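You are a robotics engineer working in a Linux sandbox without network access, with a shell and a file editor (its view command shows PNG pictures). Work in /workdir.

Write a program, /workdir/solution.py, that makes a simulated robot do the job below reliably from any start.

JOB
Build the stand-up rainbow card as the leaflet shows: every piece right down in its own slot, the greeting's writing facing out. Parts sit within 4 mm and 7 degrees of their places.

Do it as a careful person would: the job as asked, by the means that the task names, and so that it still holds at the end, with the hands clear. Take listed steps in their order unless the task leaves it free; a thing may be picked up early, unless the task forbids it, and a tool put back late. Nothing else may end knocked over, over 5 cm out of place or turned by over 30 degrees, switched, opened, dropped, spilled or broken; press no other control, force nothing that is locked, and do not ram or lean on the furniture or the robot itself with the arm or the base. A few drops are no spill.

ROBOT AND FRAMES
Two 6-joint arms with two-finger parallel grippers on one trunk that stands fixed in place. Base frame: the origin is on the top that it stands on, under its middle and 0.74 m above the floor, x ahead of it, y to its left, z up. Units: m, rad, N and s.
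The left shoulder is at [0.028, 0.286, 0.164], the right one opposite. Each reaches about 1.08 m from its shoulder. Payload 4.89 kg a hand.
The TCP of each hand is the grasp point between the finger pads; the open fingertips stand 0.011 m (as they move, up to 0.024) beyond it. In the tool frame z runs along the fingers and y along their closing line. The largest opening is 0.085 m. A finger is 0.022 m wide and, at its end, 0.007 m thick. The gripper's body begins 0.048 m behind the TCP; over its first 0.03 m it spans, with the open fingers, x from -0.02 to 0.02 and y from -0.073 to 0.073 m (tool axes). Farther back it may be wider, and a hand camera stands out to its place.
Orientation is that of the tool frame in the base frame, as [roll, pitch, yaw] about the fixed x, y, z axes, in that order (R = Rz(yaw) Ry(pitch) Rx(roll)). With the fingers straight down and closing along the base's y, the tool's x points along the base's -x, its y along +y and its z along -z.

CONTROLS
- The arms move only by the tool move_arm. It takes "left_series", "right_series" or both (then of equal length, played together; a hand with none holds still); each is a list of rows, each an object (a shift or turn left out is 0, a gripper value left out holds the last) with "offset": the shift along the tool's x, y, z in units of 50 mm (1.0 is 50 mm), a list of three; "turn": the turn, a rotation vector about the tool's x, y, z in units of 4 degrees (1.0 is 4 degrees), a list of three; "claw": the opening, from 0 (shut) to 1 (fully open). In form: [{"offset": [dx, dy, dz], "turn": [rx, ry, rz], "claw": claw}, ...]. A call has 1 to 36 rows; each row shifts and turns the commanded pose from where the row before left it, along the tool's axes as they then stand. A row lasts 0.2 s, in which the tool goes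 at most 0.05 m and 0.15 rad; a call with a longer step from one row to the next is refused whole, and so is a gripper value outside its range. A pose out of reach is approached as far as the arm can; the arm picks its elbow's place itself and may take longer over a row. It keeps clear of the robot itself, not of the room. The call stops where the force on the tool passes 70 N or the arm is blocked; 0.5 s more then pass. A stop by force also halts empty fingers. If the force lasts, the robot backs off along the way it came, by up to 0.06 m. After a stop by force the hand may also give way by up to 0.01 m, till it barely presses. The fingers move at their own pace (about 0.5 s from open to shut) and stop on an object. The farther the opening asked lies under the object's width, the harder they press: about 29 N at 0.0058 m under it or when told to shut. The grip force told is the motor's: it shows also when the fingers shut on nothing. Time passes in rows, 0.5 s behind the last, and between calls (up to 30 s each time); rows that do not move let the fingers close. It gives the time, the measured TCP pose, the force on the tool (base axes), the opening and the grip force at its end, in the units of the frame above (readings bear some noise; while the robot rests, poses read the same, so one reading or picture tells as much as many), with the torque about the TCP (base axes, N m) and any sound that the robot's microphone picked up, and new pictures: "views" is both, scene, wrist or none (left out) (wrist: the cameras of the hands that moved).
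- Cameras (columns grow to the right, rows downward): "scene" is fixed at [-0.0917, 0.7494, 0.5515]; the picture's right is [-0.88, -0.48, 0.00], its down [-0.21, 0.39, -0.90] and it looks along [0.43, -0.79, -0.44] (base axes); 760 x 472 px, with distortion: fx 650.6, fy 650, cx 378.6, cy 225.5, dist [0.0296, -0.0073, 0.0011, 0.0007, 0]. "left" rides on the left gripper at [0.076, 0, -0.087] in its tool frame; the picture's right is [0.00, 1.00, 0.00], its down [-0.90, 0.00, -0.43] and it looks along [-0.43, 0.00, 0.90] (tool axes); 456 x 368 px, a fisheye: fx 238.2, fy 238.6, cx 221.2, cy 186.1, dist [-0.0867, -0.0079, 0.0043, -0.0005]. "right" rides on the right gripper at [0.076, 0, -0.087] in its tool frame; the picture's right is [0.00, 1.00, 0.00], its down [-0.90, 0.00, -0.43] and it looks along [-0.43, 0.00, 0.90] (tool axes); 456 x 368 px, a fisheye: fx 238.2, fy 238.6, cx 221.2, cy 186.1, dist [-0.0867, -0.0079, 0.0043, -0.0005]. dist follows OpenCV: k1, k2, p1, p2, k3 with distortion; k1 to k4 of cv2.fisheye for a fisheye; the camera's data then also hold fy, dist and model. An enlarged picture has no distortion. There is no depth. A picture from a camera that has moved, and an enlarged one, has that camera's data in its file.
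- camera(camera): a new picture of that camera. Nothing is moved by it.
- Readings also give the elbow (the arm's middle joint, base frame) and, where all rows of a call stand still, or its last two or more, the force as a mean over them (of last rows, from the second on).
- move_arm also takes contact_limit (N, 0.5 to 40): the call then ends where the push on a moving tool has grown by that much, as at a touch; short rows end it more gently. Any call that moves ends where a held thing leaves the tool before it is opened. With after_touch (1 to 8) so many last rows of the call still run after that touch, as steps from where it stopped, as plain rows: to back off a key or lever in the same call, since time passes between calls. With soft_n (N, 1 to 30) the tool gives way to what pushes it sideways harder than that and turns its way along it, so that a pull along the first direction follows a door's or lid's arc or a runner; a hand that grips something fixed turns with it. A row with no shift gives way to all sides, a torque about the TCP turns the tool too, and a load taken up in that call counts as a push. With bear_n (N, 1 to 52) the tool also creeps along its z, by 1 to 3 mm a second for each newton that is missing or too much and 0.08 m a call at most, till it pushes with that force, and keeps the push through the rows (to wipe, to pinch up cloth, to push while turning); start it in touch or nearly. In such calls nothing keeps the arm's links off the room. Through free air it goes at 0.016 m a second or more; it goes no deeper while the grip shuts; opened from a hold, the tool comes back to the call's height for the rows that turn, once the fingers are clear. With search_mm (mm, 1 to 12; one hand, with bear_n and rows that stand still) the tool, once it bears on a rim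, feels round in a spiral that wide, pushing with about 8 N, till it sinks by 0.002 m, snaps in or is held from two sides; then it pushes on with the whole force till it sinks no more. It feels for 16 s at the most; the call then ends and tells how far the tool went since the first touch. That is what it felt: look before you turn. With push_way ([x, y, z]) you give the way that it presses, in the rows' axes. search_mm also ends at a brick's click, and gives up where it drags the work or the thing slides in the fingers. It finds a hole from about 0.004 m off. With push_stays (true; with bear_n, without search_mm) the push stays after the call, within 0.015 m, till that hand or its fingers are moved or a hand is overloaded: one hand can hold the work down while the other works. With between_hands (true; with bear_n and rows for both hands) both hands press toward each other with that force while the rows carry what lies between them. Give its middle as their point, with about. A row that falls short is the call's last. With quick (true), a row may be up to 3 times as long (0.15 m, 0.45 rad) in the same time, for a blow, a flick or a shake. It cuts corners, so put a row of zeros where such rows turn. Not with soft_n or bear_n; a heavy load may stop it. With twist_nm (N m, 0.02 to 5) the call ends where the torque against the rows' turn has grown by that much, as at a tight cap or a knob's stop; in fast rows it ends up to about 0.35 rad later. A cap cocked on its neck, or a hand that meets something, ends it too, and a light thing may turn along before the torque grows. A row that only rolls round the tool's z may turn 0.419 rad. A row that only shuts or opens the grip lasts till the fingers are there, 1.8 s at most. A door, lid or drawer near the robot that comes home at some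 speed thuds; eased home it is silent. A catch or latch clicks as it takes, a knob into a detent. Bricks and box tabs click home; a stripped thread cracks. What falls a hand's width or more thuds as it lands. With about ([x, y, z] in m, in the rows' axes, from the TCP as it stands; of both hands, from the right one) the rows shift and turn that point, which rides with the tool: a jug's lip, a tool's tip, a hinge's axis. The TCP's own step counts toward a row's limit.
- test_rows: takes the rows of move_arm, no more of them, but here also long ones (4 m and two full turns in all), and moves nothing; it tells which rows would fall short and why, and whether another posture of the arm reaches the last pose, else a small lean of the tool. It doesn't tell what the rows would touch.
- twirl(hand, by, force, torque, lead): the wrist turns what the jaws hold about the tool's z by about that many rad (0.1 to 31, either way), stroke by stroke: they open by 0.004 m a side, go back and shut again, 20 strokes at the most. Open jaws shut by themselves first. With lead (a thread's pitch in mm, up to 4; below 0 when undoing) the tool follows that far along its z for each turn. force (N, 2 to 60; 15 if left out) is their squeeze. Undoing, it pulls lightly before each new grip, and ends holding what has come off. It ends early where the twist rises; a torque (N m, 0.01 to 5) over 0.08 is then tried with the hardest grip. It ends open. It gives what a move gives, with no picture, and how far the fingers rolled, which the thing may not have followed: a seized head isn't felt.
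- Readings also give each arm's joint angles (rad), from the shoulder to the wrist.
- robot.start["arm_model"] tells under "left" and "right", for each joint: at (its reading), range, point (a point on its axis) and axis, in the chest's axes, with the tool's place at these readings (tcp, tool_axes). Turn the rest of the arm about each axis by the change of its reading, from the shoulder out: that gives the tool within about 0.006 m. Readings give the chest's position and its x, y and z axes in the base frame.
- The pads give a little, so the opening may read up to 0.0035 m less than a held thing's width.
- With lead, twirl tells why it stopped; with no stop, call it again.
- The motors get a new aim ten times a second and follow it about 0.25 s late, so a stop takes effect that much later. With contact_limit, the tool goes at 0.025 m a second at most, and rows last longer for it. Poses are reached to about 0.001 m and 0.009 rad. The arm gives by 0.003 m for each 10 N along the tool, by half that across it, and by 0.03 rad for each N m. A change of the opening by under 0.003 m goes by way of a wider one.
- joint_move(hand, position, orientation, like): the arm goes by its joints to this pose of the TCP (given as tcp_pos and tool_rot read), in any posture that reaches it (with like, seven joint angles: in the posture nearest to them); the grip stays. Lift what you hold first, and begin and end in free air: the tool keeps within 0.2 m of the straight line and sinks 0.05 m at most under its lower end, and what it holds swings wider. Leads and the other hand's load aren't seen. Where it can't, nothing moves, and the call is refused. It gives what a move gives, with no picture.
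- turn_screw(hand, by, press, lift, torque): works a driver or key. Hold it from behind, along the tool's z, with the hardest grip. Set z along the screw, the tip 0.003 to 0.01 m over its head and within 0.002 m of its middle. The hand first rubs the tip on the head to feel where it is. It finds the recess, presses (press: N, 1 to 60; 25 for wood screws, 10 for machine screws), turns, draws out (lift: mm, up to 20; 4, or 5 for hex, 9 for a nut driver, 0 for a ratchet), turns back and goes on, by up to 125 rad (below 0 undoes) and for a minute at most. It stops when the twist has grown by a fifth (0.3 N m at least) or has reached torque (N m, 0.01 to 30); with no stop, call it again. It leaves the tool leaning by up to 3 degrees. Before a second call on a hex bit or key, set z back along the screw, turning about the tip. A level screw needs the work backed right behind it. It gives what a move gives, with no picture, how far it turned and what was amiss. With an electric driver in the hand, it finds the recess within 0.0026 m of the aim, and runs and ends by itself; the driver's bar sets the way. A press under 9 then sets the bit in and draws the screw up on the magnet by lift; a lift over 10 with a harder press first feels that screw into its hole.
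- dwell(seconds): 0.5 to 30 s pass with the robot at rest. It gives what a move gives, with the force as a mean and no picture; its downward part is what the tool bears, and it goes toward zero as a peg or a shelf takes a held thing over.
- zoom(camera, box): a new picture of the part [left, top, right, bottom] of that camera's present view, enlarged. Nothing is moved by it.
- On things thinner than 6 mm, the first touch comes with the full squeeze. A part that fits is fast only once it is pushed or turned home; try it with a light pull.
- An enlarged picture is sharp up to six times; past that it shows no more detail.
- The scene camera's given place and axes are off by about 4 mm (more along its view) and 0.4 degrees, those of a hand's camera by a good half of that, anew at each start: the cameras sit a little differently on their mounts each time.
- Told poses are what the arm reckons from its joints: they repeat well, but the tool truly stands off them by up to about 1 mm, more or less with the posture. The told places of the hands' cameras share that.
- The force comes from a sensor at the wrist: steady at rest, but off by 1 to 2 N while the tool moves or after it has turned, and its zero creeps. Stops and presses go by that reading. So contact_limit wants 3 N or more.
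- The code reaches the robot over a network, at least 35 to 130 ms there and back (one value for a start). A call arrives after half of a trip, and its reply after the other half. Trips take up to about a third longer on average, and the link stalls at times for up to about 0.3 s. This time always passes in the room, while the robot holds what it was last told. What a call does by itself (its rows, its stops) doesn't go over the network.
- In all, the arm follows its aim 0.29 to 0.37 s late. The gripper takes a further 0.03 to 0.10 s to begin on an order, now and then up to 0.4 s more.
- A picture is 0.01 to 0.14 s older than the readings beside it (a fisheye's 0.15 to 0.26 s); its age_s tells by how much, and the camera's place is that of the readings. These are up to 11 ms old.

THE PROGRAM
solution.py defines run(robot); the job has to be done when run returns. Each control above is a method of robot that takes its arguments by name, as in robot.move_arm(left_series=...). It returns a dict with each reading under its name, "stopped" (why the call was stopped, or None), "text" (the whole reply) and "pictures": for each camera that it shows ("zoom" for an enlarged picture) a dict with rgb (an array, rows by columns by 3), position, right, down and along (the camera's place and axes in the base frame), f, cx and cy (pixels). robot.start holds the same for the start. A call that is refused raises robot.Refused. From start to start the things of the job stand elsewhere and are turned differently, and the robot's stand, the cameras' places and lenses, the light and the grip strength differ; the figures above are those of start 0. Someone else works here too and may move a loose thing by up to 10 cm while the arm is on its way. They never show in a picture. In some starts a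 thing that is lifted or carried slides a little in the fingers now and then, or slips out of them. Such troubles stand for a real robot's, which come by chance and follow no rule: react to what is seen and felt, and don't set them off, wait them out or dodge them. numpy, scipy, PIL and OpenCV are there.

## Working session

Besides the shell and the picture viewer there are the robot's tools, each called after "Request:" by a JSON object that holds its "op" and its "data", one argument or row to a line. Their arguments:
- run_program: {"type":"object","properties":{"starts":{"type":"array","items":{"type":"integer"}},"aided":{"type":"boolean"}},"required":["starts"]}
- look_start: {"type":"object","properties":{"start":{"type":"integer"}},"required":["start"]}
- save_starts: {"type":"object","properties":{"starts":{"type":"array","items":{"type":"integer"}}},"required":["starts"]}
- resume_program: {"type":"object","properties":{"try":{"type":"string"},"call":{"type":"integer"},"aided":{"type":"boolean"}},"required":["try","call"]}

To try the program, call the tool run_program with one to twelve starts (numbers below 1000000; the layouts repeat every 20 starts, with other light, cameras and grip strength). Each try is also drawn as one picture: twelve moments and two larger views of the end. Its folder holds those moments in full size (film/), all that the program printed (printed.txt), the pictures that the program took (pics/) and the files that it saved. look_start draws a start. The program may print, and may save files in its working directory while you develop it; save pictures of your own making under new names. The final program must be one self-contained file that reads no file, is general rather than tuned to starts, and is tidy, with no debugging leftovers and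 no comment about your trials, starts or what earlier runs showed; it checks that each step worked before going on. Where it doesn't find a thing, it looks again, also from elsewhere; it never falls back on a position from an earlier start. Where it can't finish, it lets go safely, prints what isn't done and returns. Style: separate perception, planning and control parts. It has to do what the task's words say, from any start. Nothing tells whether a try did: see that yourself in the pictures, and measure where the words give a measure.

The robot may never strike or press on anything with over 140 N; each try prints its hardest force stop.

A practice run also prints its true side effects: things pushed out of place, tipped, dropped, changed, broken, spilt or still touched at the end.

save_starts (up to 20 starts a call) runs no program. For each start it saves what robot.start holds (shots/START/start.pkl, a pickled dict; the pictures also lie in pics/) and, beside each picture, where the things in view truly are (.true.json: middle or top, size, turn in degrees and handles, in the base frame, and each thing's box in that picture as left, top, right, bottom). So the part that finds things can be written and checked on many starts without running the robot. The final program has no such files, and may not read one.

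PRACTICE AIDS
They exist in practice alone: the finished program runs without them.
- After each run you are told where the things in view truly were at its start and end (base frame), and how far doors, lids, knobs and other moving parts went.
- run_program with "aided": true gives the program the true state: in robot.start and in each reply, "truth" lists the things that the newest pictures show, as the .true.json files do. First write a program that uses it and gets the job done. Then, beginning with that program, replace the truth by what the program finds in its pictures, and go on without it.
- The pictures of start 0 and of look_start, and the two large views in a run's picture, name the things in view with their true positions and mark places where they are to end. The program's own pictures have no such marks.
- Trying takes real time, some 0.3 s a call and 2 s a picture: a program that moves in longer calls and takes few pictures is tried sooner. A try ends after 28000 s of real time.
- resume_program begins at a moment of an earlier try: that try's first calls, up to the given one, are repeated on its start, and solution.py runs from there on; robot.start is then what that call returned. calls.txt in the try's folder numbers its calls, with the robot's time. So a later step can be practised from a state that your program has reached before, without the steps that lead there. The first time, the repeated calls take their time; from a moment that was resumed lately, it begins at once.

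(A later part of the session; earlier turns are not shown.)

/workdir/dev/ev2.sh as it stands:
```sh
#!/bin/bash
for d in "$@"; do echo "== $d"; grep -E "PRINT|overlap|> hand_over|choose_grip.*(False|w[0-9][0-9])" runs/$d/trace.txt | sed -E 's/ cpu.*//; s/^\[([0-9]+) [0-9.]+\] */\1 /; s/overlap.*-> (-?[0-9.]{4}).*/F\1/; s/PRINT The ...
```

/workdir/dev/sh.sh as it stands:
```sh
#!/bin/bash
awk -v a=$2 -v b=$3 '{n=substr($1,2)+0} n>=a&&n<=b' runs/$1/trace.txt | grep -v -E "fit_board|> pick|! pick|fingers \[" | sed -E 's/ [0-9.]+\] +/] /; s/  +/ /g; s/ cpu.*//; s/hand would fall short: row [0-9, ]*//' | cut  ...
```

```bash
cd /workdir; dev/sh.sh 022_start0 96 104 200 | head -16; for s in 0 9 7; do grep TEST runs/022_start$s/trace.txt | sed -E 's/.*TEST (.).*\(row [0-9]+: ([^;]*);.*/\1 \2/' | sort | uniq -c; done; grep -n "move r" runs/022_start0/trace.txt | tail -2 | cut -c1-140; grep -n -i -E "70 N|passed|blocked" runs/022_start16/trace.txt | cut -c1-250 | head -5; dev/sh.sh 022_start4 496 545 110 | grep -v -E "move|align|edge_on"
```

```text
[96] move l 6 [360.6 128.3 491.7] F [4.07, -8.94, 0.8] gap 0.0369 0.0 
[96] > measure_hold right
[97] TEST right (row 3: joint 6 at its end (1 is at the shoulder); short by 0.004 m and 0.105 rad; another posture of the arm reaches the last pose)
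[97] ! measure_hold Trouble('there is no free way')
[97] ! hand_over Trouble('there is no free way')
[97] PRINT The greeting banner: there is no free way.
[97] > place right narrow rack
[98] TEST right (row 3: joint 6 at its end (1 is at the shoulder); short by 0.012 m and
[99] TEST right (row 3: joint 6 at its end (1 is at the shoulder); short by 0.013 m and 0.1
[100] TEST right (row 3: joint 6 at its end (1 is at the shoulder); short by 0.014 m and 0.1
[101] TEST right (row 3: joint 6 at its end (1 is at the shoulder); short by 0.015 m and 0.105 r
[102] TEST right (row 3: joint 6 at its end (1 is at the shoulder); short by 0.016 m and 0.105 rad; 
[102] ! place Trouble('there is no free way')
[102] > lay_down right
[103] move r 36 4 [346.8 -22.6 296.6] F [0.8, 0.0, 0.5] gap 0.0029 23.3 
[104] move r 36 4 [347.9 -23.6 189.9] F [-0.5, -0.6, 0.5] gap 0.0029 23.6 
      1 [1068 385.2]    TEST right hand would fall short: row 4, 5, 6, 7, 8, 9, 10, 11, 12, 13, 14, 15, 16, 17, 18, 19, 20, 21, 22, 23, 24, 25, 26, 27, 28, 29, 30, 31, 32, 33, 34, 35 (row 4: joint 6 at its end (1 is at the should
      1 [110 200.5]    TEST right hand would fall short: row 3, 4, 5, 6, 7, 8, 9, 10, 11, 12, 13, 14, 15, 16, 17, 18, 19, 20, 21, 22, 23, 24, 25, 26, 27, 28, 29, 30, 31, 32, 33, 34 (row 3: joint 6 at its end (1 is at the shoulde
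      1 [111 200.5]    TEST right hand would fall short: row 3, 4, 5, 6, 7, 8, 9, 10, 11, 12, 13, 14, 15, 16, 17, 18, 19, 20, 21, 22, 23, 24, 25, 26, 27, 28, 29, 30, 31, 32, 33, 34 (row 3: joint 6 at its end (1 is at the shoulde
      1 [112 200.5]    TEST right hand would fall short: row 2, 3, 4, 5, 6, 7, 8, 9, 10, 11, 12, 13, 14, 15, 16, 17, 18, 19, 20, 21, 22, 23, 24, 25, 26, 27, 28, 29, 30, 31, 32, 33 (row 2: joint 6 at its end (1 is at the shoulder
      1 [113 200.5]    TEST right hand would fall short: row 2, 3, 4, 5, 6, 7, 8, 9, 10, 11, 12, 13, 14, 15, 16, 17, 18, 19, 20, 21, 22, 23, 24, 25, 26, 27, 28, 29, 30, 31, 32, 33 (row 2: joint 6 at its end (1 is at the shoulder
      1 [2168 575.6]    TEST right hand would fall short: row 3, 4, 5, 6, 7, 8, 9, 10, 11, 12, 13, 14, 15, 16, 17, 18, 19, 20, 21, 22, 23, 24, 25, 26, 27, 28, 29, 30, 31, 32, 33, 34 (row 3: joint 6 at its end (1 is at the shoulde
      1 [2169 575.6]    TEST right hand would fall short: row 3, 4, 5, 6, 7, 8, 9, 10, 11, 12, 13, 14, 15, 16, 17, 18, 19, 20, 21, 22, 23, 24, 25, 26, 27, 28, 29, 30, 31, 32, 33, 34 (row 3: joint 6 at its end (1 is at the shoulde
      1 [2170 575.6]    TEST right hand would fall short: row 2, 3, 4, 5, 6, 7, 8, 9, 10, 11, 12, 13, 14, 15, 16, 17, 18, 19, 20, 21, 22, 23, 24, 25, 26, 27, 28, 29, 30, 31, 32, 33 (row 2: joint 6 at its end (1 is at the shoulder
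      1 [2171 575.6]    TEST right hand would fall short: row 2, 3, 4, 5, 6, 7, 8, 9, 10, 11, 12, 13, 14, 15, 16, 17, 18, 19, 20, 21, 22, 23, 24, 25, 26, 27, 28, 29, 30, 31, 32, 33 (row 2: joint 6 at its end (1 is at the shoulder
      1 [2583 668.4]    TEST right hand would fall short: row 4, 5, 6, 7, 8, 9, 10, 11, 12, 13, 14, 15, 16, 17, 18, 19, 20, 21, 22, 23, 24, 25, 26, 27, 28, 29, 30, 31, 32, 33, 34, 35 (row 4: joint 6 at its end (1 is at the should
      1 [2584 668.4]    TEST right hand would fall short: row 3, 4, 5, 6, 7, 8, 9, 10, 11, 12, 13, 14, 15, 16, 17, 18, 19, 20, 21, 22, 23, 24, 25, 26, 27, 28, 29, 30, 31, 32, 33, 34, 35 (row 3: joint 6 at its end (1 is at the sho
      1 [2585 668.4]    TEST right hand would fall short: row 4, 5, 6, 7, 8, 9, 10, 11, 12, 13, 14, 15, 16, 17, 18, 19, 20, 21, 22, 23, 24, 25, 26, 27, 28, 29, 30, 31, 32, 33, 34, 35 (row 4: joint 6 at its end (1 is at the should
      1 [3126 762.5]    TEST right hand would fall short: row 4, 5, 6, 7, 8, 9, 10, 11, 12, 13, 14, 15, 16, 17, 18, 19, 20, 21, 22, 23, 24, 25, 26, 27, 28, 29, 30, 31, 32, 33, 34, 35 (row 4: joint 6 at its end (1 is at the should
      1 [4226 960.1]    TEST right hand would fall short: row 3, 4, 5, 6, 7, 8, 9, 10, 11, 12, 13, 14, 15, 16, 17, 18, 19, 20, 21, 22, 23, 24, 25, 26, 27, 28, 29, 30, 31, 32, 33, 34 (row 3: joint 6 at its end (1 is at the shoulde
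      1 [4227 960.1]    TEST right hand would fall short: row 3, 4, 5, 6, 7, 8, 9, 10, 11, 12, 13, 14, 15, 16, 17, 18, 19, 20, 21, 22, 23, 24, 25, 26, 27, 28, 29, 30, 31, 32, 33, 34 (row 3: joint 6 at its end (1 is at the shoulde
      1 [4228 960.1]    TEST right hand would fall short: row 2, 3, 4, 5, 6, 7, 8, 9, 10, 11, 12, 13, 14, 15, 16, 17, 18, 19, 20, 21, 22, 23, 24, 25, 26, 27, 28, 29, 30, 31, 32, 33 (row 2: joint 6 at its end (1 is at the shoulder
      1 [4229 960.1]    TEST right hand would fall short: row 2, 3, 4, 5, 6, 7, 8, 9, 10, 11, 12, 13, 14, 15, 16, 17, 18, 19, 20, 21, 22, 23, 24, 25, 26, 27, 28, 29, 30, 31, 32, 33 (row 2: joint 6 at its end (1 is at the shoulder
      1 [4641 1055.7]    TEST right hand would fall short: row 4, 5, 6, 7, 8, 9, 10, 11, 12, 13, 14, 15, 16, 17, 18, 19, 20, 21, 22, 23, 24, 25, 26, 27, 28, 29, 30, 31, 32, 33, 34, 35 (row 4: joint 6 at its end (1 is at the should
      1 [4642 1055.7]    TEST right hand would fall short: row 3, 4, 5, 6, 7, 8, 9, 10, 11, 12, 13, 14, 15, 16, 17, 18, 19, 20, 21, 22, 23, 24, 25, 26, 27, 28, 29, 30, 31, 32, 33, 34, 35 (row 3: joint 6 at its end (1 is at the sho
      1 [4643 1055.7]    TEST right hand would fall short: row 4, 5, 6, 7, 8, 9, 10, 11, 12, 13, 14, 15, 16, 17, 18, 19, 20, 21, 22, 23, 24, 25, 26, 27, 28, 29, 30, 31, 32, 33, 34, 35 (row 4: joint 6 at its end (1 is at the should
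      1 [5184 1150.2]    TEST right hand would fall short: row 4, 5, 6, 7, 8, 9, 10, 11, 12, 13, 14, 15, 16, 17, 18, 19, 20, 21, 22, 23, 24, 25, 26, 27, 28, 29, 30, 31, 32, 33, 34, 35 (row 4: joint 6 at its end (1 is at the should
      1 [525 292.9]    TEST right hand would fall short: row 4, 5, 6, 7, 8, 9, 10, 11, 12, 13, 14, 15, 16, 17, 18, 19, 20, 21, 22, 23, 24, 25, 26, 27, 28, 29, 30, 31, 32, 33, 34, 35 (row 4: joint 6 at its end (1 is at the should
      1 [526 292.9]    TEST right hand would fall short: row 3, 4, 5, 6, 7, 8, 9, 10, 11, 12, 13, 14, 15, 16, 17, 18, 19, 20, 21, 22, 23, 24, 25, 26, 27, 28, 29, 30, 31, 32, 33, 34, 35 (row 3: joint 6 at its end (1 is at the sho
      1 [527 292.9]    TEST right hand would fall short: row 4, 5, 6, 7, 8, 9, 10, 11, 12, 13, 14, 15, 16, 17, 18, 19, 20, 21, 22, 23, 24, 25, 26, 27, 28, 29, 30, 31, 32, 33, 34, 35 (row 4: joint 6 at its end (1 is at the should
      1 l the arm would meet the other arm
   5596 r joint 6 at its end (1 is at the shoulder)
      1 [1003 1296.4]    TEST right hand would fall short: row 3, 4, 5, 6, 7, 8, 9, 10, 11, 12, 13, 14, 15, 16, 17, 18, 19, 20, 21, 22, 23, 24, 25, 26, 27, 28, 29, 30, 31, 32, 33, 34 (row 3: joint 6 at its end (1 is at the shoulde
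      1 [1004 1296.4]    TEST right hand would fall short: row 3, 4, 5, 6, 7, 8, 9, 10, 11, 12, 13, 14, 15, 16, 17, 18, 19, 20, 21, 22, 23, 24, 25, 26, 27, 28, 29, 30, 31, 32, 33, 34 (row 3: joint 6 at its end (1 is at the shoulde
      1 [1016 1300.8]    TEST right hand would fall short: row 3, 4, 5, 6, 7, 8, 9, 10, 11, 12, 13, 14, 15, 16, 17, 18, 19, 20, 21, 22, 23, 24, 25, 26, 27, 28, 29, 30, 31, 32, 33, 34 (row 3: joint 6 at its end (1 is at the shoulde
      1 [1017 1300.8]    TEST right hand would fall short: row 3, 4, 5, 6, 7, 8, 9, 10, 11, 12, 13, 14, 15, 16, 17, 18, 19, 20, 21, 22, 23, 24, 25, 26, 27, 28, 29, 30, 31, 32, 33, 34 (row 3: joint 6 at its end (1 is at the shoulde
      1 [1027 1300.8]    TEST right hand would fall short: row 3, 4, 5, 6, 7, 8, 9, 10, 11, 12, 13, 14, 15, 16, 17, 18, 19, 20, 21, 22, 23, 24, 25, 26, 27, 28, 29, 30, 31, 32, 33, 34 (row 3: joint 6 at its end (1 is at the shoulde
      1 [1028 1300.8]    TEST right hand would fall short: row 3, 4, 5, 6, 7, 8, 9, 10, 11, 12, 13, 14, 15, 16, 17, 18, 19, 20, 21, 22, 23, 24, 25, 26, 27, 28, 29, 30, 31, 32, 33, 34 (row 3: joint 6 at its end (1 is at the shoulde
      1 [1040 1305.1]    TEST right hand would fall short: row 3, 4, 5, 6, 7, 8, 9, 10, 11, 12, 13, 14, 15, 16, 17, 18, 19, 20, 21, 22, 23, 24, 25, 26, 27, 28, 29, 30, 31, 32, 33, 34 (row 3: joint 6 at its end (1 is at the shoulde
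      1 [1041 1305.1]    TEST right hand would fall short: row 3, 4, 5, 6, 7, 8, 9, 10, 11, 12, 13, 14, 15, 16, 17, 18, 19, 20, 21, 22, 23, 24, 25, 26, 27, 28, 29, 30, 31, 32, 33, 34 (row 3: joint 6 at its end (1 is at the shoulde
      1 [1051 1305.1]    TEST right hand would fall short: row 3, 4, 5, 6, 7, 8, 9, 10, 11, 12, 13, 14, 15, 16, 17, 18, 19, 20, 21, 22, 23, 24, 25, 26, 27, 28, 29, 30, 31, 32, 33, 34 (row 3: joint 6 at its end (1 is at the shoulde
      1 [1052 1305.1]    TEST right hand would fall short: row 3, 4, 5, 6, 7, 8, 9, 10, 11, 12, 13, 14, 15, 16, 17, 18, 19, 20, 21, 22, 23, 24, 25, 26, 27, 28, 29, 30, 31, 32, 33, 34 (row 3: joint 6 at its end (1 is at the shoulde
      1 [1064 1309.4]    TEST right hand would fall short: row 3, 4, 5, 6, 7, 8, 9, 10, 11, 12, 13, 14, 15, 16, 17, 18, 19, 20, 21, 22, 23, 24, 25, 26, 27, 28, 29, 30, 31, 32, 33, 34 (row 3: joint 6 at its end (1 is at the shoulde
      1 [1065 1309.4]    TEST right hand would fall short: row 3, 4, 5, 6, 7, 8, 9, 10, 11, 12, 13, 14, 15, 16, 17, 18, 19, 20, 21, 22, 23, 24, 25, 26, 27, 28, 29, 30, 31, 32, 33, 34 (row 3: joint 6 at its end (1 is at the shoulde
      1 [1075 1309.4]    TEST right hand would fall short: row 3, 4, 5, 6, 7, 8, 9, 10, 11, 12, 13, 14, 15, 16, 17, 18, 19, 20, 21, 22, 23, 24, 25, 26, 27, 28, 29, 30, 31, 32, 33, 34 (row 3: joint 6 at its end (1 is at the shoulde
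      1 [1076 1309.4]    TEST right hand would fall short: row 3, 4, 5, 6, 7, 8, 9, 10, 11, 12, 13, 14, 15, 16, 17, 18, 19, 20, 21, 22, 23, 24, 25, 26, 27, 28, 29, 30, 31, 32, 33, 34 (row 3: joint 6 at its end (1 is at the shoulde
      1 [1088 1313.8]    TEST right hand would fall short: row 3, 4, 5, 6, 7, 8, 9, 10, 11, 12, 13, 14, 15, 16, 17, 18, 19, 20, 21, 22, 23, 24, 25, 26, 27, 28, 29, 30, 31, 32, 33, 34 (row 3: joint 6 at its end (1 is at the shoulde
      1 [1089 1313.8]    TEST right hand would fall short: row 3, 4, 5, 6, 7, 8, 9, 10, 11, 12, 13, 14, 15, 16, 17, 18, 19, 20, 21, 22, 23, 24, 25, 26, 27, 28, 29, 30, 31, 32, 33, 34 (row 3: joint 6 at its end (1 is at the shoulde
      1 [1099 1313.8]    TEST right hand would fall short: row 3, 4, 5, 6, 7, 8, 9, 10, 11, 12, 13, 14, 15, 16, 17, 18, 19, 20, 21, 22, 23, 24, 25, 26, 27, 28, 29, 30, 31, 32, 33, 34 (row 3: joint 6 at its end (1 is at the shoulde
      1 [1100 1313.8]    TEST right hand would fall short: row 3, 4, 5, 6, 7, 8, 9, 10, 11, 12, 13, 14, 15, 16, 17, 18, 19, 20, 21, 22, 23, 24, 25, 26, 27, 28, 29, 30, 31, 32, 33, 34 (row 3: joint 6 at its end (1 is at the shoulde
      1 [1112 1318.1]    TEST right hand would fall short: row 3, 4, 5, 6, 7, 8, 9, 10, 11, 12, 13, 14, 15, 16, 17, 18, 19, 20, 21, 22, 23, 24, 25, 26, 27, 28, 29, 30, 31, 32, 33, 34 (row 3: joint 6 at its end (1 is at the shoulde
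      1 [1113 1318.1]    TEST right hand would fall short: row 3, 4, 5, 6, 7, 8, 9, 10, 11, 12, 13, 14, 15, 16, 17, 18, 19, 20, 21, 22, 23, 24, 25, 26, 27, 28, 29, 30, 31, 32, 33, 34 (row 3: joint 6 at its end (1 is at the shoulde
      1 [1123 1318.1]    TEST right hand would fall short: row 3, 4, 5, 6, 7, 8, 9, 10, 11, 12, 13, 14, 15, 16, 17, 18, 19, 20, 21, 22, 23, 24, 25, 26, 27, 28, 29, 30, 31, 32, 33, 34 (row 3: joint 6 at its end (1 is at the shoulde
      1 [1124 1318.1]    TEST right hand would fall short: row 3, 4, 5, 6, 7, 8, 9, 10, 11, 12, 13, 14, 15, 16, 17, 18, 19, 20, 21, 22, 23, 24, 25, 26, 27, 28, 29, 30, 31, 32, 33, 34 (row 3: joint 6 at its end (1 is at the shoulde
      1 [1136 1322.2]    TEST right hand would fall short: row 3, 4, 5, 6, 7, 8, 9, 10, 11, 12, 13, 14, 15, 16, 17, 18, 19, 20, 21, 22, 23, 24, 25, 26, 27, 28, 29, 30, 31, 32, 33, 34 (row 3: joint 6 at its end (1 is at the shoulde
      1 [1137 1322.2]    TEST right hand would fall short: row 3, 4, 5, 6, 7, 8, 9, 10, 11, 12, 13, 14, 15, 16, 17, 18, 19, 20, 21, 22, 23, 24, 25, 26, 27, 28, 29, 30, 31, 32, 33, 34 (row 3: joint 6 at its end (1 is at the shoulde
      1 [1147 1322.2]    TEST right hand would fall short: row 3, 4, 5, 6, 7, 8, 9, 10, 11, 12, 13, 14, 15, 16, 17, 18, 19, 20, 21, 22, 23, 24, 25, 26, 27, 28, 29, 30, 31, 32, 33, 34 (row 3: joint 6 at its end (1 is at the shoulde
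      1 [1148 1322.2]    TEST right hand would fall short: row 3, 4, 5, 6, 7, 8, 9, 10, 11, 12, 13, 14, 15, 16, 17, 18, 19, 20, 21, 22, 23, 24, 25, 26, 27, 28, 29, 30, 31, 32, 33, 34 (row 3: joint 6 at its end (1 is at the shoulde
      1 [1160 1326.5]    TEST right hand would fall short: row 3, 4, 5, 6, 7, 8, 9, 10, 11, 12, 13, 14, 15, 16, 17, 18, 19, 20, 21, 22, 23, 24, 25, 26, 27, 28, 29, 30, 31, 32, 33, 34 (row 3: joint 6 at its end (1 is at the shoulde
      1 [1161 1326.5]    TEST right hand would fall short: row 3, 4, 5, 6, 7, 8, 9, 10, 11, 12, 13, 14, 15, 16, 17, 18, 19, 20, 21, 22, 23, 24, 25, 26, 27, 28, 29, 30, 31, 32, 33, 34 (row 3: joint 6 at its end (1 is at the shoulde
      1 [1171 1326.5]    TEST right hand would fall short: row 3, 4, 5, 6, 7, 8, 9, 10, 11, 12, 13, 14, 15, 16, 17, 18, 19, 20, 21, 22, 23, 24, 25, 26, 27, 28, 29, 30, 31, 32, 33, 34 (row 3: joint 6 at its end (1 is at the shoulde
      1 [1172 1326.5]    TEST right hand would fall short: row 3, 4, 5, 6, 7, 8, 9, 10, 11, 12, 13, 14, 15, 16, 17, 18, 19, 20, 21, 22, 23, 24, 25, 26, 27, 28, 29, 30, 31, 32, 33, 34 (row 3: joint 6 at its end (1 is at the shoulde
      1 [1184 1330.8]    TEST right hand would fall short: row 3, 4, 5, 6, 7, 8, 9, 10, 11, 12, 13, 14, 15, 16, 17, 18, 19, 20, 21, 22, 23, 24, 25, 26, 27, 28, 29, 30, 31, 32, 33, 34 (row 3: joint 6 at its end (1 is at the shoulde
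      1 [1185 1330.8]    TEST right hand would fall short: row 3, 4, 5, 6, 7, 8, 9, 10, 11, 12, 13, 14, 15, 16, 17, 18, 19, 20, 21, 22, 23, 24, 25, 26, 27, 28, 29, 30, 31, 32, 33, 34 (row 3: joint 6 at its end (1 is at the shoulde
      1 [1195 1330.8]    TEST right hand would fall short: row 3, 4, 5, 6, 7, 8, 9, 10, 11, 12, 13, 14, 15, 16, 17, 18, 19, 20, 21, 22, 23, 24, 25, 26, 27, 28, 29, 30, 31, 32, 33, 34 (row 3: joint 6 at its end (1 is at the shoulde
      1 [1196 1330.8]    TEST right hand would fall short: row 3, 4, 5, 6, 7, 8, 9, 10, 11, 12, 13, 14, 15, 16, 17, 18, 19, 20, 21, 22, 23, 24, 25, 26, 27, 28, 29, 30, 31, 32, 33, 34 (row 3: joint 6 at its end (1 is at the shoulde
      1 [1208 1335.0]    TEST right hand would fall short: row 3, 4, 5, 6, 7, 8, 9, 10, 11, 12, 13, 14, 15, 16, 17, 18, 19, 20, 21, 22, 23, 24, 25, 26, 27, 28, 29, 30, 31, 32, 33, 34 (row 3: joint 6 at its end (1 is at the shoulde
      1 [1209 1335.0]    TEST right hand would fall short: row 3, 4, 5, 6, 7, 8, 9, 10, 11, 12, 13, 14, 15, 16, 17, 18, 19, 20, 21, 22, 23, 24, 25, 26, 27, 28, 29, 30, 31, 32, 33, 34 (row 3: joint 6 at its end (1 is at the shoulde
< truncated lines 79-1148 >
... 22, 23, 24, 25, 26, 27, 28, 29, 30, 31, 32, 33, 34, 35 (row 5: joint 6 at its end (1 is at the shoulder)
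      1 [504 698.5]    TEST right hand would fall short: row 5, 6, 7, 8, 9, 10, 11, 12, 13, 14, 15, 16, 17, 18, 19, 20, 21, 22, 23, 24, 25, 26, 27, 28, 29, 30, 31, 32, 33, 34, 35 (row 5: joint 6 at its end (1 is at the shoulder)
      1 [516 703.5]    TEST right hand would fall short: row 5, 6, 7, 8, 9, 10, 11, 12, 13, 14, 15, 16, 17, 18, 19, 20, 21, 22, 23, 24, 25, 26, 27, 28, 29, 30, 31, 32, 33, 34, 35 (row 5: joint 6 at its end (1 is at the shoulder)
      1 [517 703.5]    TEST right hand would fall short: row 5, 6, 7, 8, 9, 10, 11, 12, 13, 14, 15, 16, 17, 18, 19, 20, 21, 22, 23, 24, 25, 26, 27, 28, 29, 30, 31, 32, 33, 34, 35 (row 5: joint 6 at its end (1 is at the shoulder)
      1 [527 703.5]    TEST right hand would fall short: row 5, 6, 7, 8, 9, 10, 11, 12, 13, 14, 15, 16, 17, 18, 19, 20, 21, 22, 23, 24, 25, 26, 27, 28, 29, 30, 31, 32, 33, 34, 35 (row 5: joint 6 at its end (1 is at the shoulder)
      1 [528 703.5]    TEST right hand would fall short: row 5, 6, 7, 8, 9, 10, 11, 12, 13, 14, 15, 16, 17, 18, 19, 20, 21, 22, 23, 24, 25, 26, 27, 28, 29, 30, 31, 32, 33, 34, 35 (row 5: joint 6 at its end (1 is at the shoulder)
      1 [540 708.4]    TEST right hand would fall short: row 5, 6, 7, 8, 9, 10, 11, 12, 13, 14, 15, 16, 17, 18, 19, 20, 21, 22, 23, 24, 25, 26, 27, 28, 29, 30, 31, 32, 33, 34, 35 (row 5: joint 6 at its end (1 is at the shoulder)
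      1 [541 708.4]    TEST right hand would fall short: row 5, 6, 7, 8, 9, 10, 11, 12, 13, 14, 15, 16, 17, 18, 19, 20, 21, 22, 23, 24, 25, 26, 27, 28, 29, 30, 31, 32, 33, 34, 35 (row 5: joint 6 at its end (1 is at the shoulder)
      1 [580 724.2]    TEST right hand would fall short: row 5, 6, 7, 8, 9, 10, 11, 12, 13, 14, 15, 16, 17, 18, 19, 20, 21, 22, 23, 24, 25, 26, 27, 28, 29, 30, 31, 32, 33, 34, 35 (row 5: joint 6 at its end (1 is at the shoulder)
      1 [609 742.2]    TEST right hand would fall short: row 5, 6, 7, 8, 9, 10, 11, 12, 13, 14, 15, 16, 17, 18, 19, 20, 21, 22, 23, 24, 25, 26, 27, 28, 29, 30, 31, 32, 33, 34, 35 (row 5: joint 6 at its end (1 is at the shoulder)
      1 [610 742.2]    TEST right hand would fall short: row 5, 6, 7, 8, 9, 10, 11, 12, 13, 14, 15, 16, 17, 18, 19, 20, 21, 22, 23, 24, 25, 26, 27, 28, 29, 30, 31, 32, 33, 34, 35 (row 5: joint 6 at its end (1 is at the shoulder)
      1 [622 747.8]    TEST right hand would fall short: row 5, 6, 7, 8, 9, 10, 11, 12, 13, 14, 15, 16, 17, 18, 19, 20, 21, 22, 23, 24, 25, 26, 27, 28, 29, 30, 31, 32, 33, 34, 35 (row 5: joint 6 at its end (1 is at the shoulder)
      1 [623 747.8]    TEST right hand would fall short: row 5, 6, 7, 8, 9, 10, 11, 12, 13, 14, 15, 16, 17, 18, 19, 20, 21, 22, 23, 24, 25, 26, 27, 28, 29, 30, 31, 32, 33, 34, 35 (row 5: joint 6 at its end (1 is at the shoulder)
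      1 [633 747.8]    TEST right hand would fall short: row 5, 6, 7, 8, 9, 10, 11, 12, 13, 14, 15, 16, 17, 18, 19, 20, 21, 22, 23, 24, 25, 26, 27, 28, 29, 30, 31, 32, 33, 34, 35 (row 5: joint 6 at its end (1 is at the shoulder)
      1 [634 747.8]    TEST right hand would fall short: row 5, 6, 7, 8, 9, 10, 11, 12, 13, 14, 15, 16, 17, 18, 19, 20, 21, 22, 23, 24, 25, 26, 27, 28, 29, 30, 31, 32, 33, 34, 35 (row 5: joint 6 at its end (1 is at the shoulder)
      1 [646 752.9]    TEST right hand would fall short: row 5, 6, 7, 8, 9, 10, 11, 12, 13, 14, 15, 16, 17, 18, 19, 20, 21, 22, 23, 24, 25, 26, 27, 28, 29, 30, 31, 32, 33, 34, 35 (row 5: joint 6 at its end (1 is at the shoulder)
      1 [647 752.9]    TEST right hand would fall short: row 5, 6, 7, 8, 9, 10, 11, 12, 13, 14, 15, 16, 17, 18, 19, 20, 21, 22, 23, 24, 25, 26, 27, 28, 29, 30, 31, 32, 33, 34, 35 (row 5: joint 6 at its end (1 is at the shoulder)
      1 [657 752.9]    TEST right hand would fall short: row 5, 6, 7, 8, 9, 10, 11, 12, 13, 14, 15, 16, 17, 18, 19, 20, 21, 22, 23, 24, 25, 26, 27, 28, 29, 30, 31, 32, 33, 34, 35 (row 5: joint 6 at its end (1 is at the shoulder)
      1 [658 752.9]    TEST right hand would fall short: row 5, 6, 7, 8, 9, 10, 11, 12, 13, 14, 15, 16, 17, 18, 19, 20, 21, 22, 23, 24, 25, 26, 27, 28, 29, 30, 31, 32, 33, 34, 35 (row 5: joint 6 at its end (1 is at the shoulder)
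      1 [670 757.9]    TEST right hand would fall short: row 5, 6, 7, 8, 9, 10, 11, 12, 13, 14, 15, 16, 17, 18, 19, 20, 21, 22, 23, 24, 25, 26, 27, 28, 29, 30, 31, 32, 33, 34, 35 (row 5: joint 6 at its end (1 is at the shoulder)
      1 [671 757.9]    TEST right hand would fall short: row 5, 6, 7, 8, 9, 10, 11, 12, 13, 14, 15, 16, 17, 18, 19, 20, 21, 22, 23, 24, 25, 26, 27, 28, 29, 30, 31, 32, 33, 34, 35 (row 5: joint 6 at its end (1 is at the shoulder)
      1 [681 757.9]    TEST right hand would fall short: row 5, 6, 7, 8, 9, 10, 11, 12, 13, 14, 15, 16, 17, 18, 19, 20, 21, 22, 23, 24, 25, 26, 27, 28, 29, 30, 31, 32, 33, 34, 35 (row 5: joint 6 at its end (1 is at the shoulder)
      1 [682 757.9]    TEST right hand would fall short: row 5, 6, 7, 8, 9, 10, 11, 12, 13, 14, 15, 16, 17, 18, 19, 20, 21, 22, 23, 24, 25, 26, 27, 28, 29, 30, 31, 32, 33, 34, 35 (row 5: joint 6 at its end (1 is at the shoulder)
      1 [694 763.0]    TEST right hand would fall short: row 5, 6, 7, 8, 9, 10, 11, 12, 13, 14, 15, 16, 17, 18, 19, 20, 21, 22, 23, 24, 25, 26, 27, 28, 29, 30, 31, 32, 33, 34, 35 (row 5: joint 6 at its end (1 is at the shoulder)
      1 [695 763.0]    TEST right hand would fall short: row 5, 6, 7, 8, 9, 10, 11, 12, 13, 14, 15, 16, 17, 18, 19, 20, 21, 22, 23, 24, 25, 26, 27, 28, 29, 30, 31, 32, 33, 34, 35 (row 5: joint 6 at its end (1 is at the shoulder)
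      1 [705 763.0]    TEST right hand would fall short: row 5, 6, 7, 8, 9, 10, 11, 12, 13, 14, 15, 16, 17, 18, 19, 20, 21, 22, 23, 24, 25, 26, 27, 28, 29, 30, 31, 32, 33, 34, 35 (row 5: joint 6 at its end (1 is at the shoulder)
      1 [706 763.0]    TEST right hand would fall short: row 5, 6, 7, 8, 9, 10, 11, 12, 13, 14, 15, 16, 17, 18, 19, 20, 21, 22, 23, 24, 25, 26, 27, 28, 29, 30, 31, 32, 33, 34, 35 (row 5: joint 6 at its end (1 is at the shoulder)
      1 [718 768.0]    TEST right hand would fall short: row 5, 6, 7, 8, 9, 10, 11, 12, 13, 14, 15, 16, 17, 18, 19, 20, 21, 22, 23, 24, 25, 26, 27, 28, 29, 30, 31, 32, 33, 34, 35 (row 5: joint 6 at its end (1 is at the shoulder)
      1 [719 768.0]    TEST right hand would fall short: row 5, 6, 7, 8, 9, 10, 11, 12, 13, 14, 15, 16, 17, 18, 19, 20, 21, 22, 23, 24, 25, 26, 27, 28, 29, 30, 31, 32, 33, 34, 35 (row 5: joint 6 at its end (1 is at the shoulder)
      1 [729 768.0]    TEST right hand would fall short: row 5, 6, 7, 8, 9, 10, 11, 12, 13, 14, 15, 16, 17, 18, 19, 20, 21, 22, 23, 24, 25, 26, 27, 28, 29, 30, 31, 32, 33, 34, 35 (row 5: joint 6 at its end (1 is at the shoulder)
      1 [730 768.0]    TEST right hand would fall short: row 5, 6, 7, 8, 9, 10, 11, 12, 13, 14, 15, 16, 17, 18, 19, 20, 21, 22, 23, 24, 25, 26, 27, 28, 29, 30, 31, 32, 33, 34, 35 (row 5: joint 6 at its end (1 is at the shoulder)
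      1 [742 772.9]    TEST right hand would fall short: row 5, 6, 7, 8, 9, 10, 11, 12, 13, 14, 15, 16, 17, 18, 19, 20, 21, 22, 23, 24, 25, 26, 27, 28, 29, 30, 31, 32, 33, 34, 35 (row 5: joint 6 at its end (1 is at the shoulder)
      1 [743 772.9]    TEST right hand would fall short: row 5, 6, 7, 8, 9, 10, 11, 12, 13, 14, 15, 16, 17, 18, 19, 20, 21, 22, 23, 24, 25, 26, 27, 28, 29, 30, 31, 32, 33, 34, 35 (row 5: joint 6 at its end (1 is at the shoulder)
      1 [805 806.3]    TEST right hand would fall short: row 5, 6, 7, 8, 9, 10, 11, 12, 13, 14, 15, 16, 17, 18, 19, 20, 21, 22, 23, 24, 25, 26, 27, 28, 29, 30, 31, 32, 33, 34, 35 (row 5: joint 6 at its end (1 is at the shoulder)
      1 [806 806.3]    TEST right hand would fall short: row 5, 6, 7, 8, 9, 10, 11, 12, 13, 14, 15, 16, 17, 18, 19, 20, 21, 22, 23, 24, 25, 26, 27, 28, 29, 30, 31, 32, 33, 34, 35 (row 5: joint 6 at its end (1 is at the shoulder)
      1 [818 811.9]    TEST right hand would fall short: row 5, 6, 7, 8, 9, 10, 11, 12, 13, 14, 15, 16, 17, 18, 19, 20, 21, 22, 23, 24, 25, 26, 27, 28, 29, 30, 31, 32, 33, 34, 35 (row 5: joint 6 at its end (1 is at the shoulder)
      1 [819 811.9]    TEST right hand would fall short: row 5, 6, 7, 8, 9, 10, 11, 12, 13, 14, 15, 16, 17, 18, 19, 20, 21, 22, 23, 24, 25, 26, 27, 28, 29, 30, 31, 32, 33, 34, 35 (row 5: joint 6 at its end (1 is at the shoulder)
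      1 [829 811.9]    TEST right hand would fall short: row 5, 6, 7, 8, 9, 10, 11, 12, 13, 14, 15, 16, 17, 18, 19, 20, 21, 22, 23, 24, 25, 26, 27, 28, 29, 30, 31, 32, 33, 34, 35 (row 5: joint 6 at its end (1 is at the shoulder)
      1 [830 811.9]    TEST right hand would fall short: row 5, 6, 7, 8, 9, 10, 11, 12, 13, 14, 15, 16, 17, 18, 19, 20, 21, 22, 23, 24, 25, 26, 27, 28, 29, 30, 31, 32, 33, 34, 35 (row 5: joint 6 at its end (1 is at the shoulder)
      1 [842 817.1]    TEST right hand would fall short: row 5, 6, 7, 8, 9, 10, 11, 12, 13, 14, 15, 16, 17, 18, 19, 20, 21, 22, 23, 24, 25, 26, 27, 28, 29, 30, 31, 32, 33, 34, 35 (row 5: joint 6 at its end (1 is at the shoulder)
      1 [843 817.1]    TEST right hand would fall short: row 5, 6, 7, 8, 9, 10, 11, 12, 13, 14, 15, 16, 17, 18, 19, 20, 21, 22, 23, 24, 25, 26, 27, 28, 29, 30, 31, 32, 33, 34, 35 (row 5: joint 6 at its end (1 is at the shoulder)
      1 [853 817.1]    TEST right hand would fall short: row 5, 6, 7, 8, 9, 10, 11, 12, 13, 14, 15, 16, 17, 18, 19, 20, 21, 22, 23, 24, 25, 26, 27, 28, 29, 30, 31, 32, 33, 34, 35 (row 5: joint 6 at its end (1 is at the shoulder)
      1 [854 817.1]    TEST right hand would fall short: row 5, 6, 7, 8, 9, 10, 11, 12, 13, 14, 15, 16, 17, 18, 19, 20, 21, 22, 23, 24, 25, 26, 27, 28, 29, 30, 31, 32, 33, 34, 35 (row 5: joint 6 at its end (1 is at the shoulder)
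      1 [866 822.2]    TEST right hand would fall short: row 5, 6, 7, 8, 9, 10, 11, 12, 13, 14, 15, 16, 17, 18, 19, 20, 21, 22, 23, 24, 25, 26, 27, 28, 29, 30, 31, 32, 33, 34, 35 (row 5: joint 6 at its end (1 is at the shoulder)
      1 [867 822.2]    TEST right hand would fall short: row 5, 6, 7, 8, 9, 10, 11, 12, 13, 14, 15, 16, 17, 18, 19, 20, 21, 22, 23, 24, 25, 26, 27, 28, 29, 30, 31, 32, 33, 34, 35 (row 5: joint 6 at its end (1 is at the shoulder)
      1 [877 822.2]    TEST right hand would fall short: row 5, 6, 7, 8, 9, 10, 11, 12, 13, 14, 15, 16, 17, 18, 19, 20, 21, 22, 23, 24, 25, 26, 27, 28, 29, 30, 31, 32, 33, 34, 35 (row 5: joint 6 at its end (1 is at the shoulder)
      1 [878 822.2]    TEST right hand would fall short: row 5, 6, 7, 8, 9, 10, 11, 12, 13, 14, 15, 16, 17, 18, 19, 20, 21, 22, 23, 24, 25, 26, 27, 28, 29, 30, 31, 32, 33, 34, 35 (row 5: joint 6 at its end (1 is at the shoulder)
      1 [890 827.2]    TEST right hand would fall short: row 5, 6, 7, 8, 9, 10, 11, 12, 13, 14, 15, 16, 17, 18, 19, 20, 21, 22, 23, 24, 25, 26, 27, 28, 29, 30, 31, 32, 33, 34, 35 (row 5: joint 6 at its end (1 is at the shoulder)
      1 [891 827.2]    TEST right hand would fall short: row 5, 6, 7, 8, 9, 10, 11, 12, 13, 14, 15, 16, 17, 18, 19, 20, 21, 22, 23, 24, 25, 26, 27, 28, 29, 30, 31, 32, 33, 34, 35 (row 5: joint 6 at its end (1 is at the shoulder)
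      1 [901 827.2]    TEST right hand would fall short: row 5, 6, 7, 8, 9, 10, 11, 12, 13, 14, 15, 16, 17, 18, 19, 20, 21, 22, 23, 24, 25, 26, 27, 28, 29, 30, 31, 32, 33, 34, 35 (row 5: joint 6 at its end (1 is at the shoulder)
      1 [902 827.2]    TEST right hand would fall short: row 5, 6, 7, 8, 9, 10, 11, 12, 13, 14, 15, 16, 17, 18, 19, 20, 21, 22, 23, 24, 25, 26, 27, 28, 29, 30, 31, 32, 33, 34, 35 (row 5: joint 6 at its end (1 is at the shoulder)
      1 [914 832.3]    TEST right hand would fall short: row 5, 6, 7, 8, 9, 10, 11, 12, 13, 14, 15, 16, 17, 18, 19, 20, 21, 22, 23, 24, 25, 26, 27, 28, 29, 30, 31, 32, 33, 34, 35 (row 5: joint 6 at its end (1 is at the shoulder)
      1 [915 832.3]    TEST right hand would fall short: row 5, 6, 7, 8, 9, 10, 11, 12, 13, 14, 15, 16, 17, 18, 19, 20, 21, 22, 23, 24, 25, 26, 27, 28, 29, 30, 31, 32, 33, 34, 35 (row 5: joint 6 at its end (1 is at the shoulder)
      1 [925 832.3]    TEST right hand would fall short: row 5, 6, 7, 8, 9, 10, 11, 12, 13, 14, 15, 16, 17, 18, 19, 20, 21, 22, 23, 24, 25, 26, 27, 28, 29, 30, 31, 32, 33, 34, 35 (row 5: joint 6 at its end (1 is at the shoulder)
      1 [926 832.3]    TEST right hand would fall short: row 5, 6, 7, 8, 9, 10, 11, 12, 13, 14, 15, 16, 17, 18, 19, 20, 21, 22, 23, 24, 25, 26, 27, 28, 29, 30, 31, 32, 33, 34, 35 (row 5: joint 6 at its end (1 is at the shoulder)
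      1 [938 837.3]    TEST right hand would fall short: row 5, 6, 7, 8, 9, 10, 11, 12, 13, 14, 15, 16, 17, 18, 19, 20, 21, 22, 23, 24, 25, 26, 27, 28, 29, 30, 31, 32, 33, 34, 35 (row 5: joint 6 at its end (1 is at the shoulder)
      1 [939 837.3]    TEST right hand would fall short: row 5, 6, 7, 8, 9, 10, 11, 12, 13, 14, 15, 16, 17, 18, 19, 20, 21, 22, 23, 24, 25, 26, 27, 28, 29, 30, 31, 32, 33, 34, 35 (row 5: joint 6 at its end (1 is at the shoulder)
      1 [972 853.8]    TEST right hand would fall short: row 5, 6, 7, 8, 9, 10, 11, 12, 13, 14, 15, 16, 17, 18, 19, 20, 21, 22, 23, 24, 25, 26, 27, 28, 29, 30, 31, 32, 33, 34, 35 (row 5: joint 6 at its end (1 is at the shoulder)
      1 [980 860.9]    TEST right hand would fall short: row 5, 6, 7, 8, 9, 10, 11, 12, 13, 14, 15, 16, 17, 18, 19, 20, 21, 22, 23, 24, 25, 26, 27, 28, 29, 30, 31, 32, 33, 34, 35 (row 5: joint 6 at its end (1 is at the shoulder)
      1 [981 860.9]    TEST right hand would fall short: row 5, 6, 7, 8, 9, 10, 11, 12, 13, 14, 15, 16, 17, 18, 19, 20, 21, 22, 23, 24, 25, 26, 27, 28, 29, 30, 31, 32, 33, 34, 35 (row 5: joint 6 at its end (1 is at the shoulder)
    479 r joint 6 at its end (1 is at the shoulder)
142:[107 198.0]    move r 3  [348.7 -23.4  49.3] F [-0.79, -0.21, 0.39] gap 0.0167 0.0 
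143:[108 200.5]    move r 9  [348.3 -23.5 109.3] F [-0.35, -0.02, -0.69] gap 0.0167 0.0 
152:[105 183.6] ! hand_over Trouble('it could not be passed to the other hand')
153:[105 183.6] PRINT The left cloud: it could not be passed to the other hand.
975:[839 1514.7] ! hand_over Trouble('it could not be passed to the other hand')
976:[839 1514.7] PRINT The teal balloon: it could not be passed to the other hand.
1011:[884 1594.7]    move l 8  [ 160.7 -239.6   28.1] F [-0.84, 0.82, 3.99] gap 0.0151 0.0 stopped in row 6 (left hand): the force on the tool passed its limit at 70 N (the readings are from after the stop); the commanded pose is now the measured one
[496] pick blue arch -> right
[496] > hand_over right
[506] > measure_hold left
[511] face_on [-1.58 -0. 2.66 0. 30.08 -0. ] 0.936046511627907
[511] hand_over -> left
[511] > place left card base
[514] TEST left (row 16: the arm would meet the other arm; short by 0.01 m and 0.07 rad; another posture of th
[527] insert -> 0.0166
[528] > measure_hold left
[534] face_on [-0.29 0. -0.9 -0. 14.31 0. ] 0.9883720930232558
[537] TEST left (row 12: the arm would meet the other arm; short by 0.017 m and 0.07 rad; another posture of t
```

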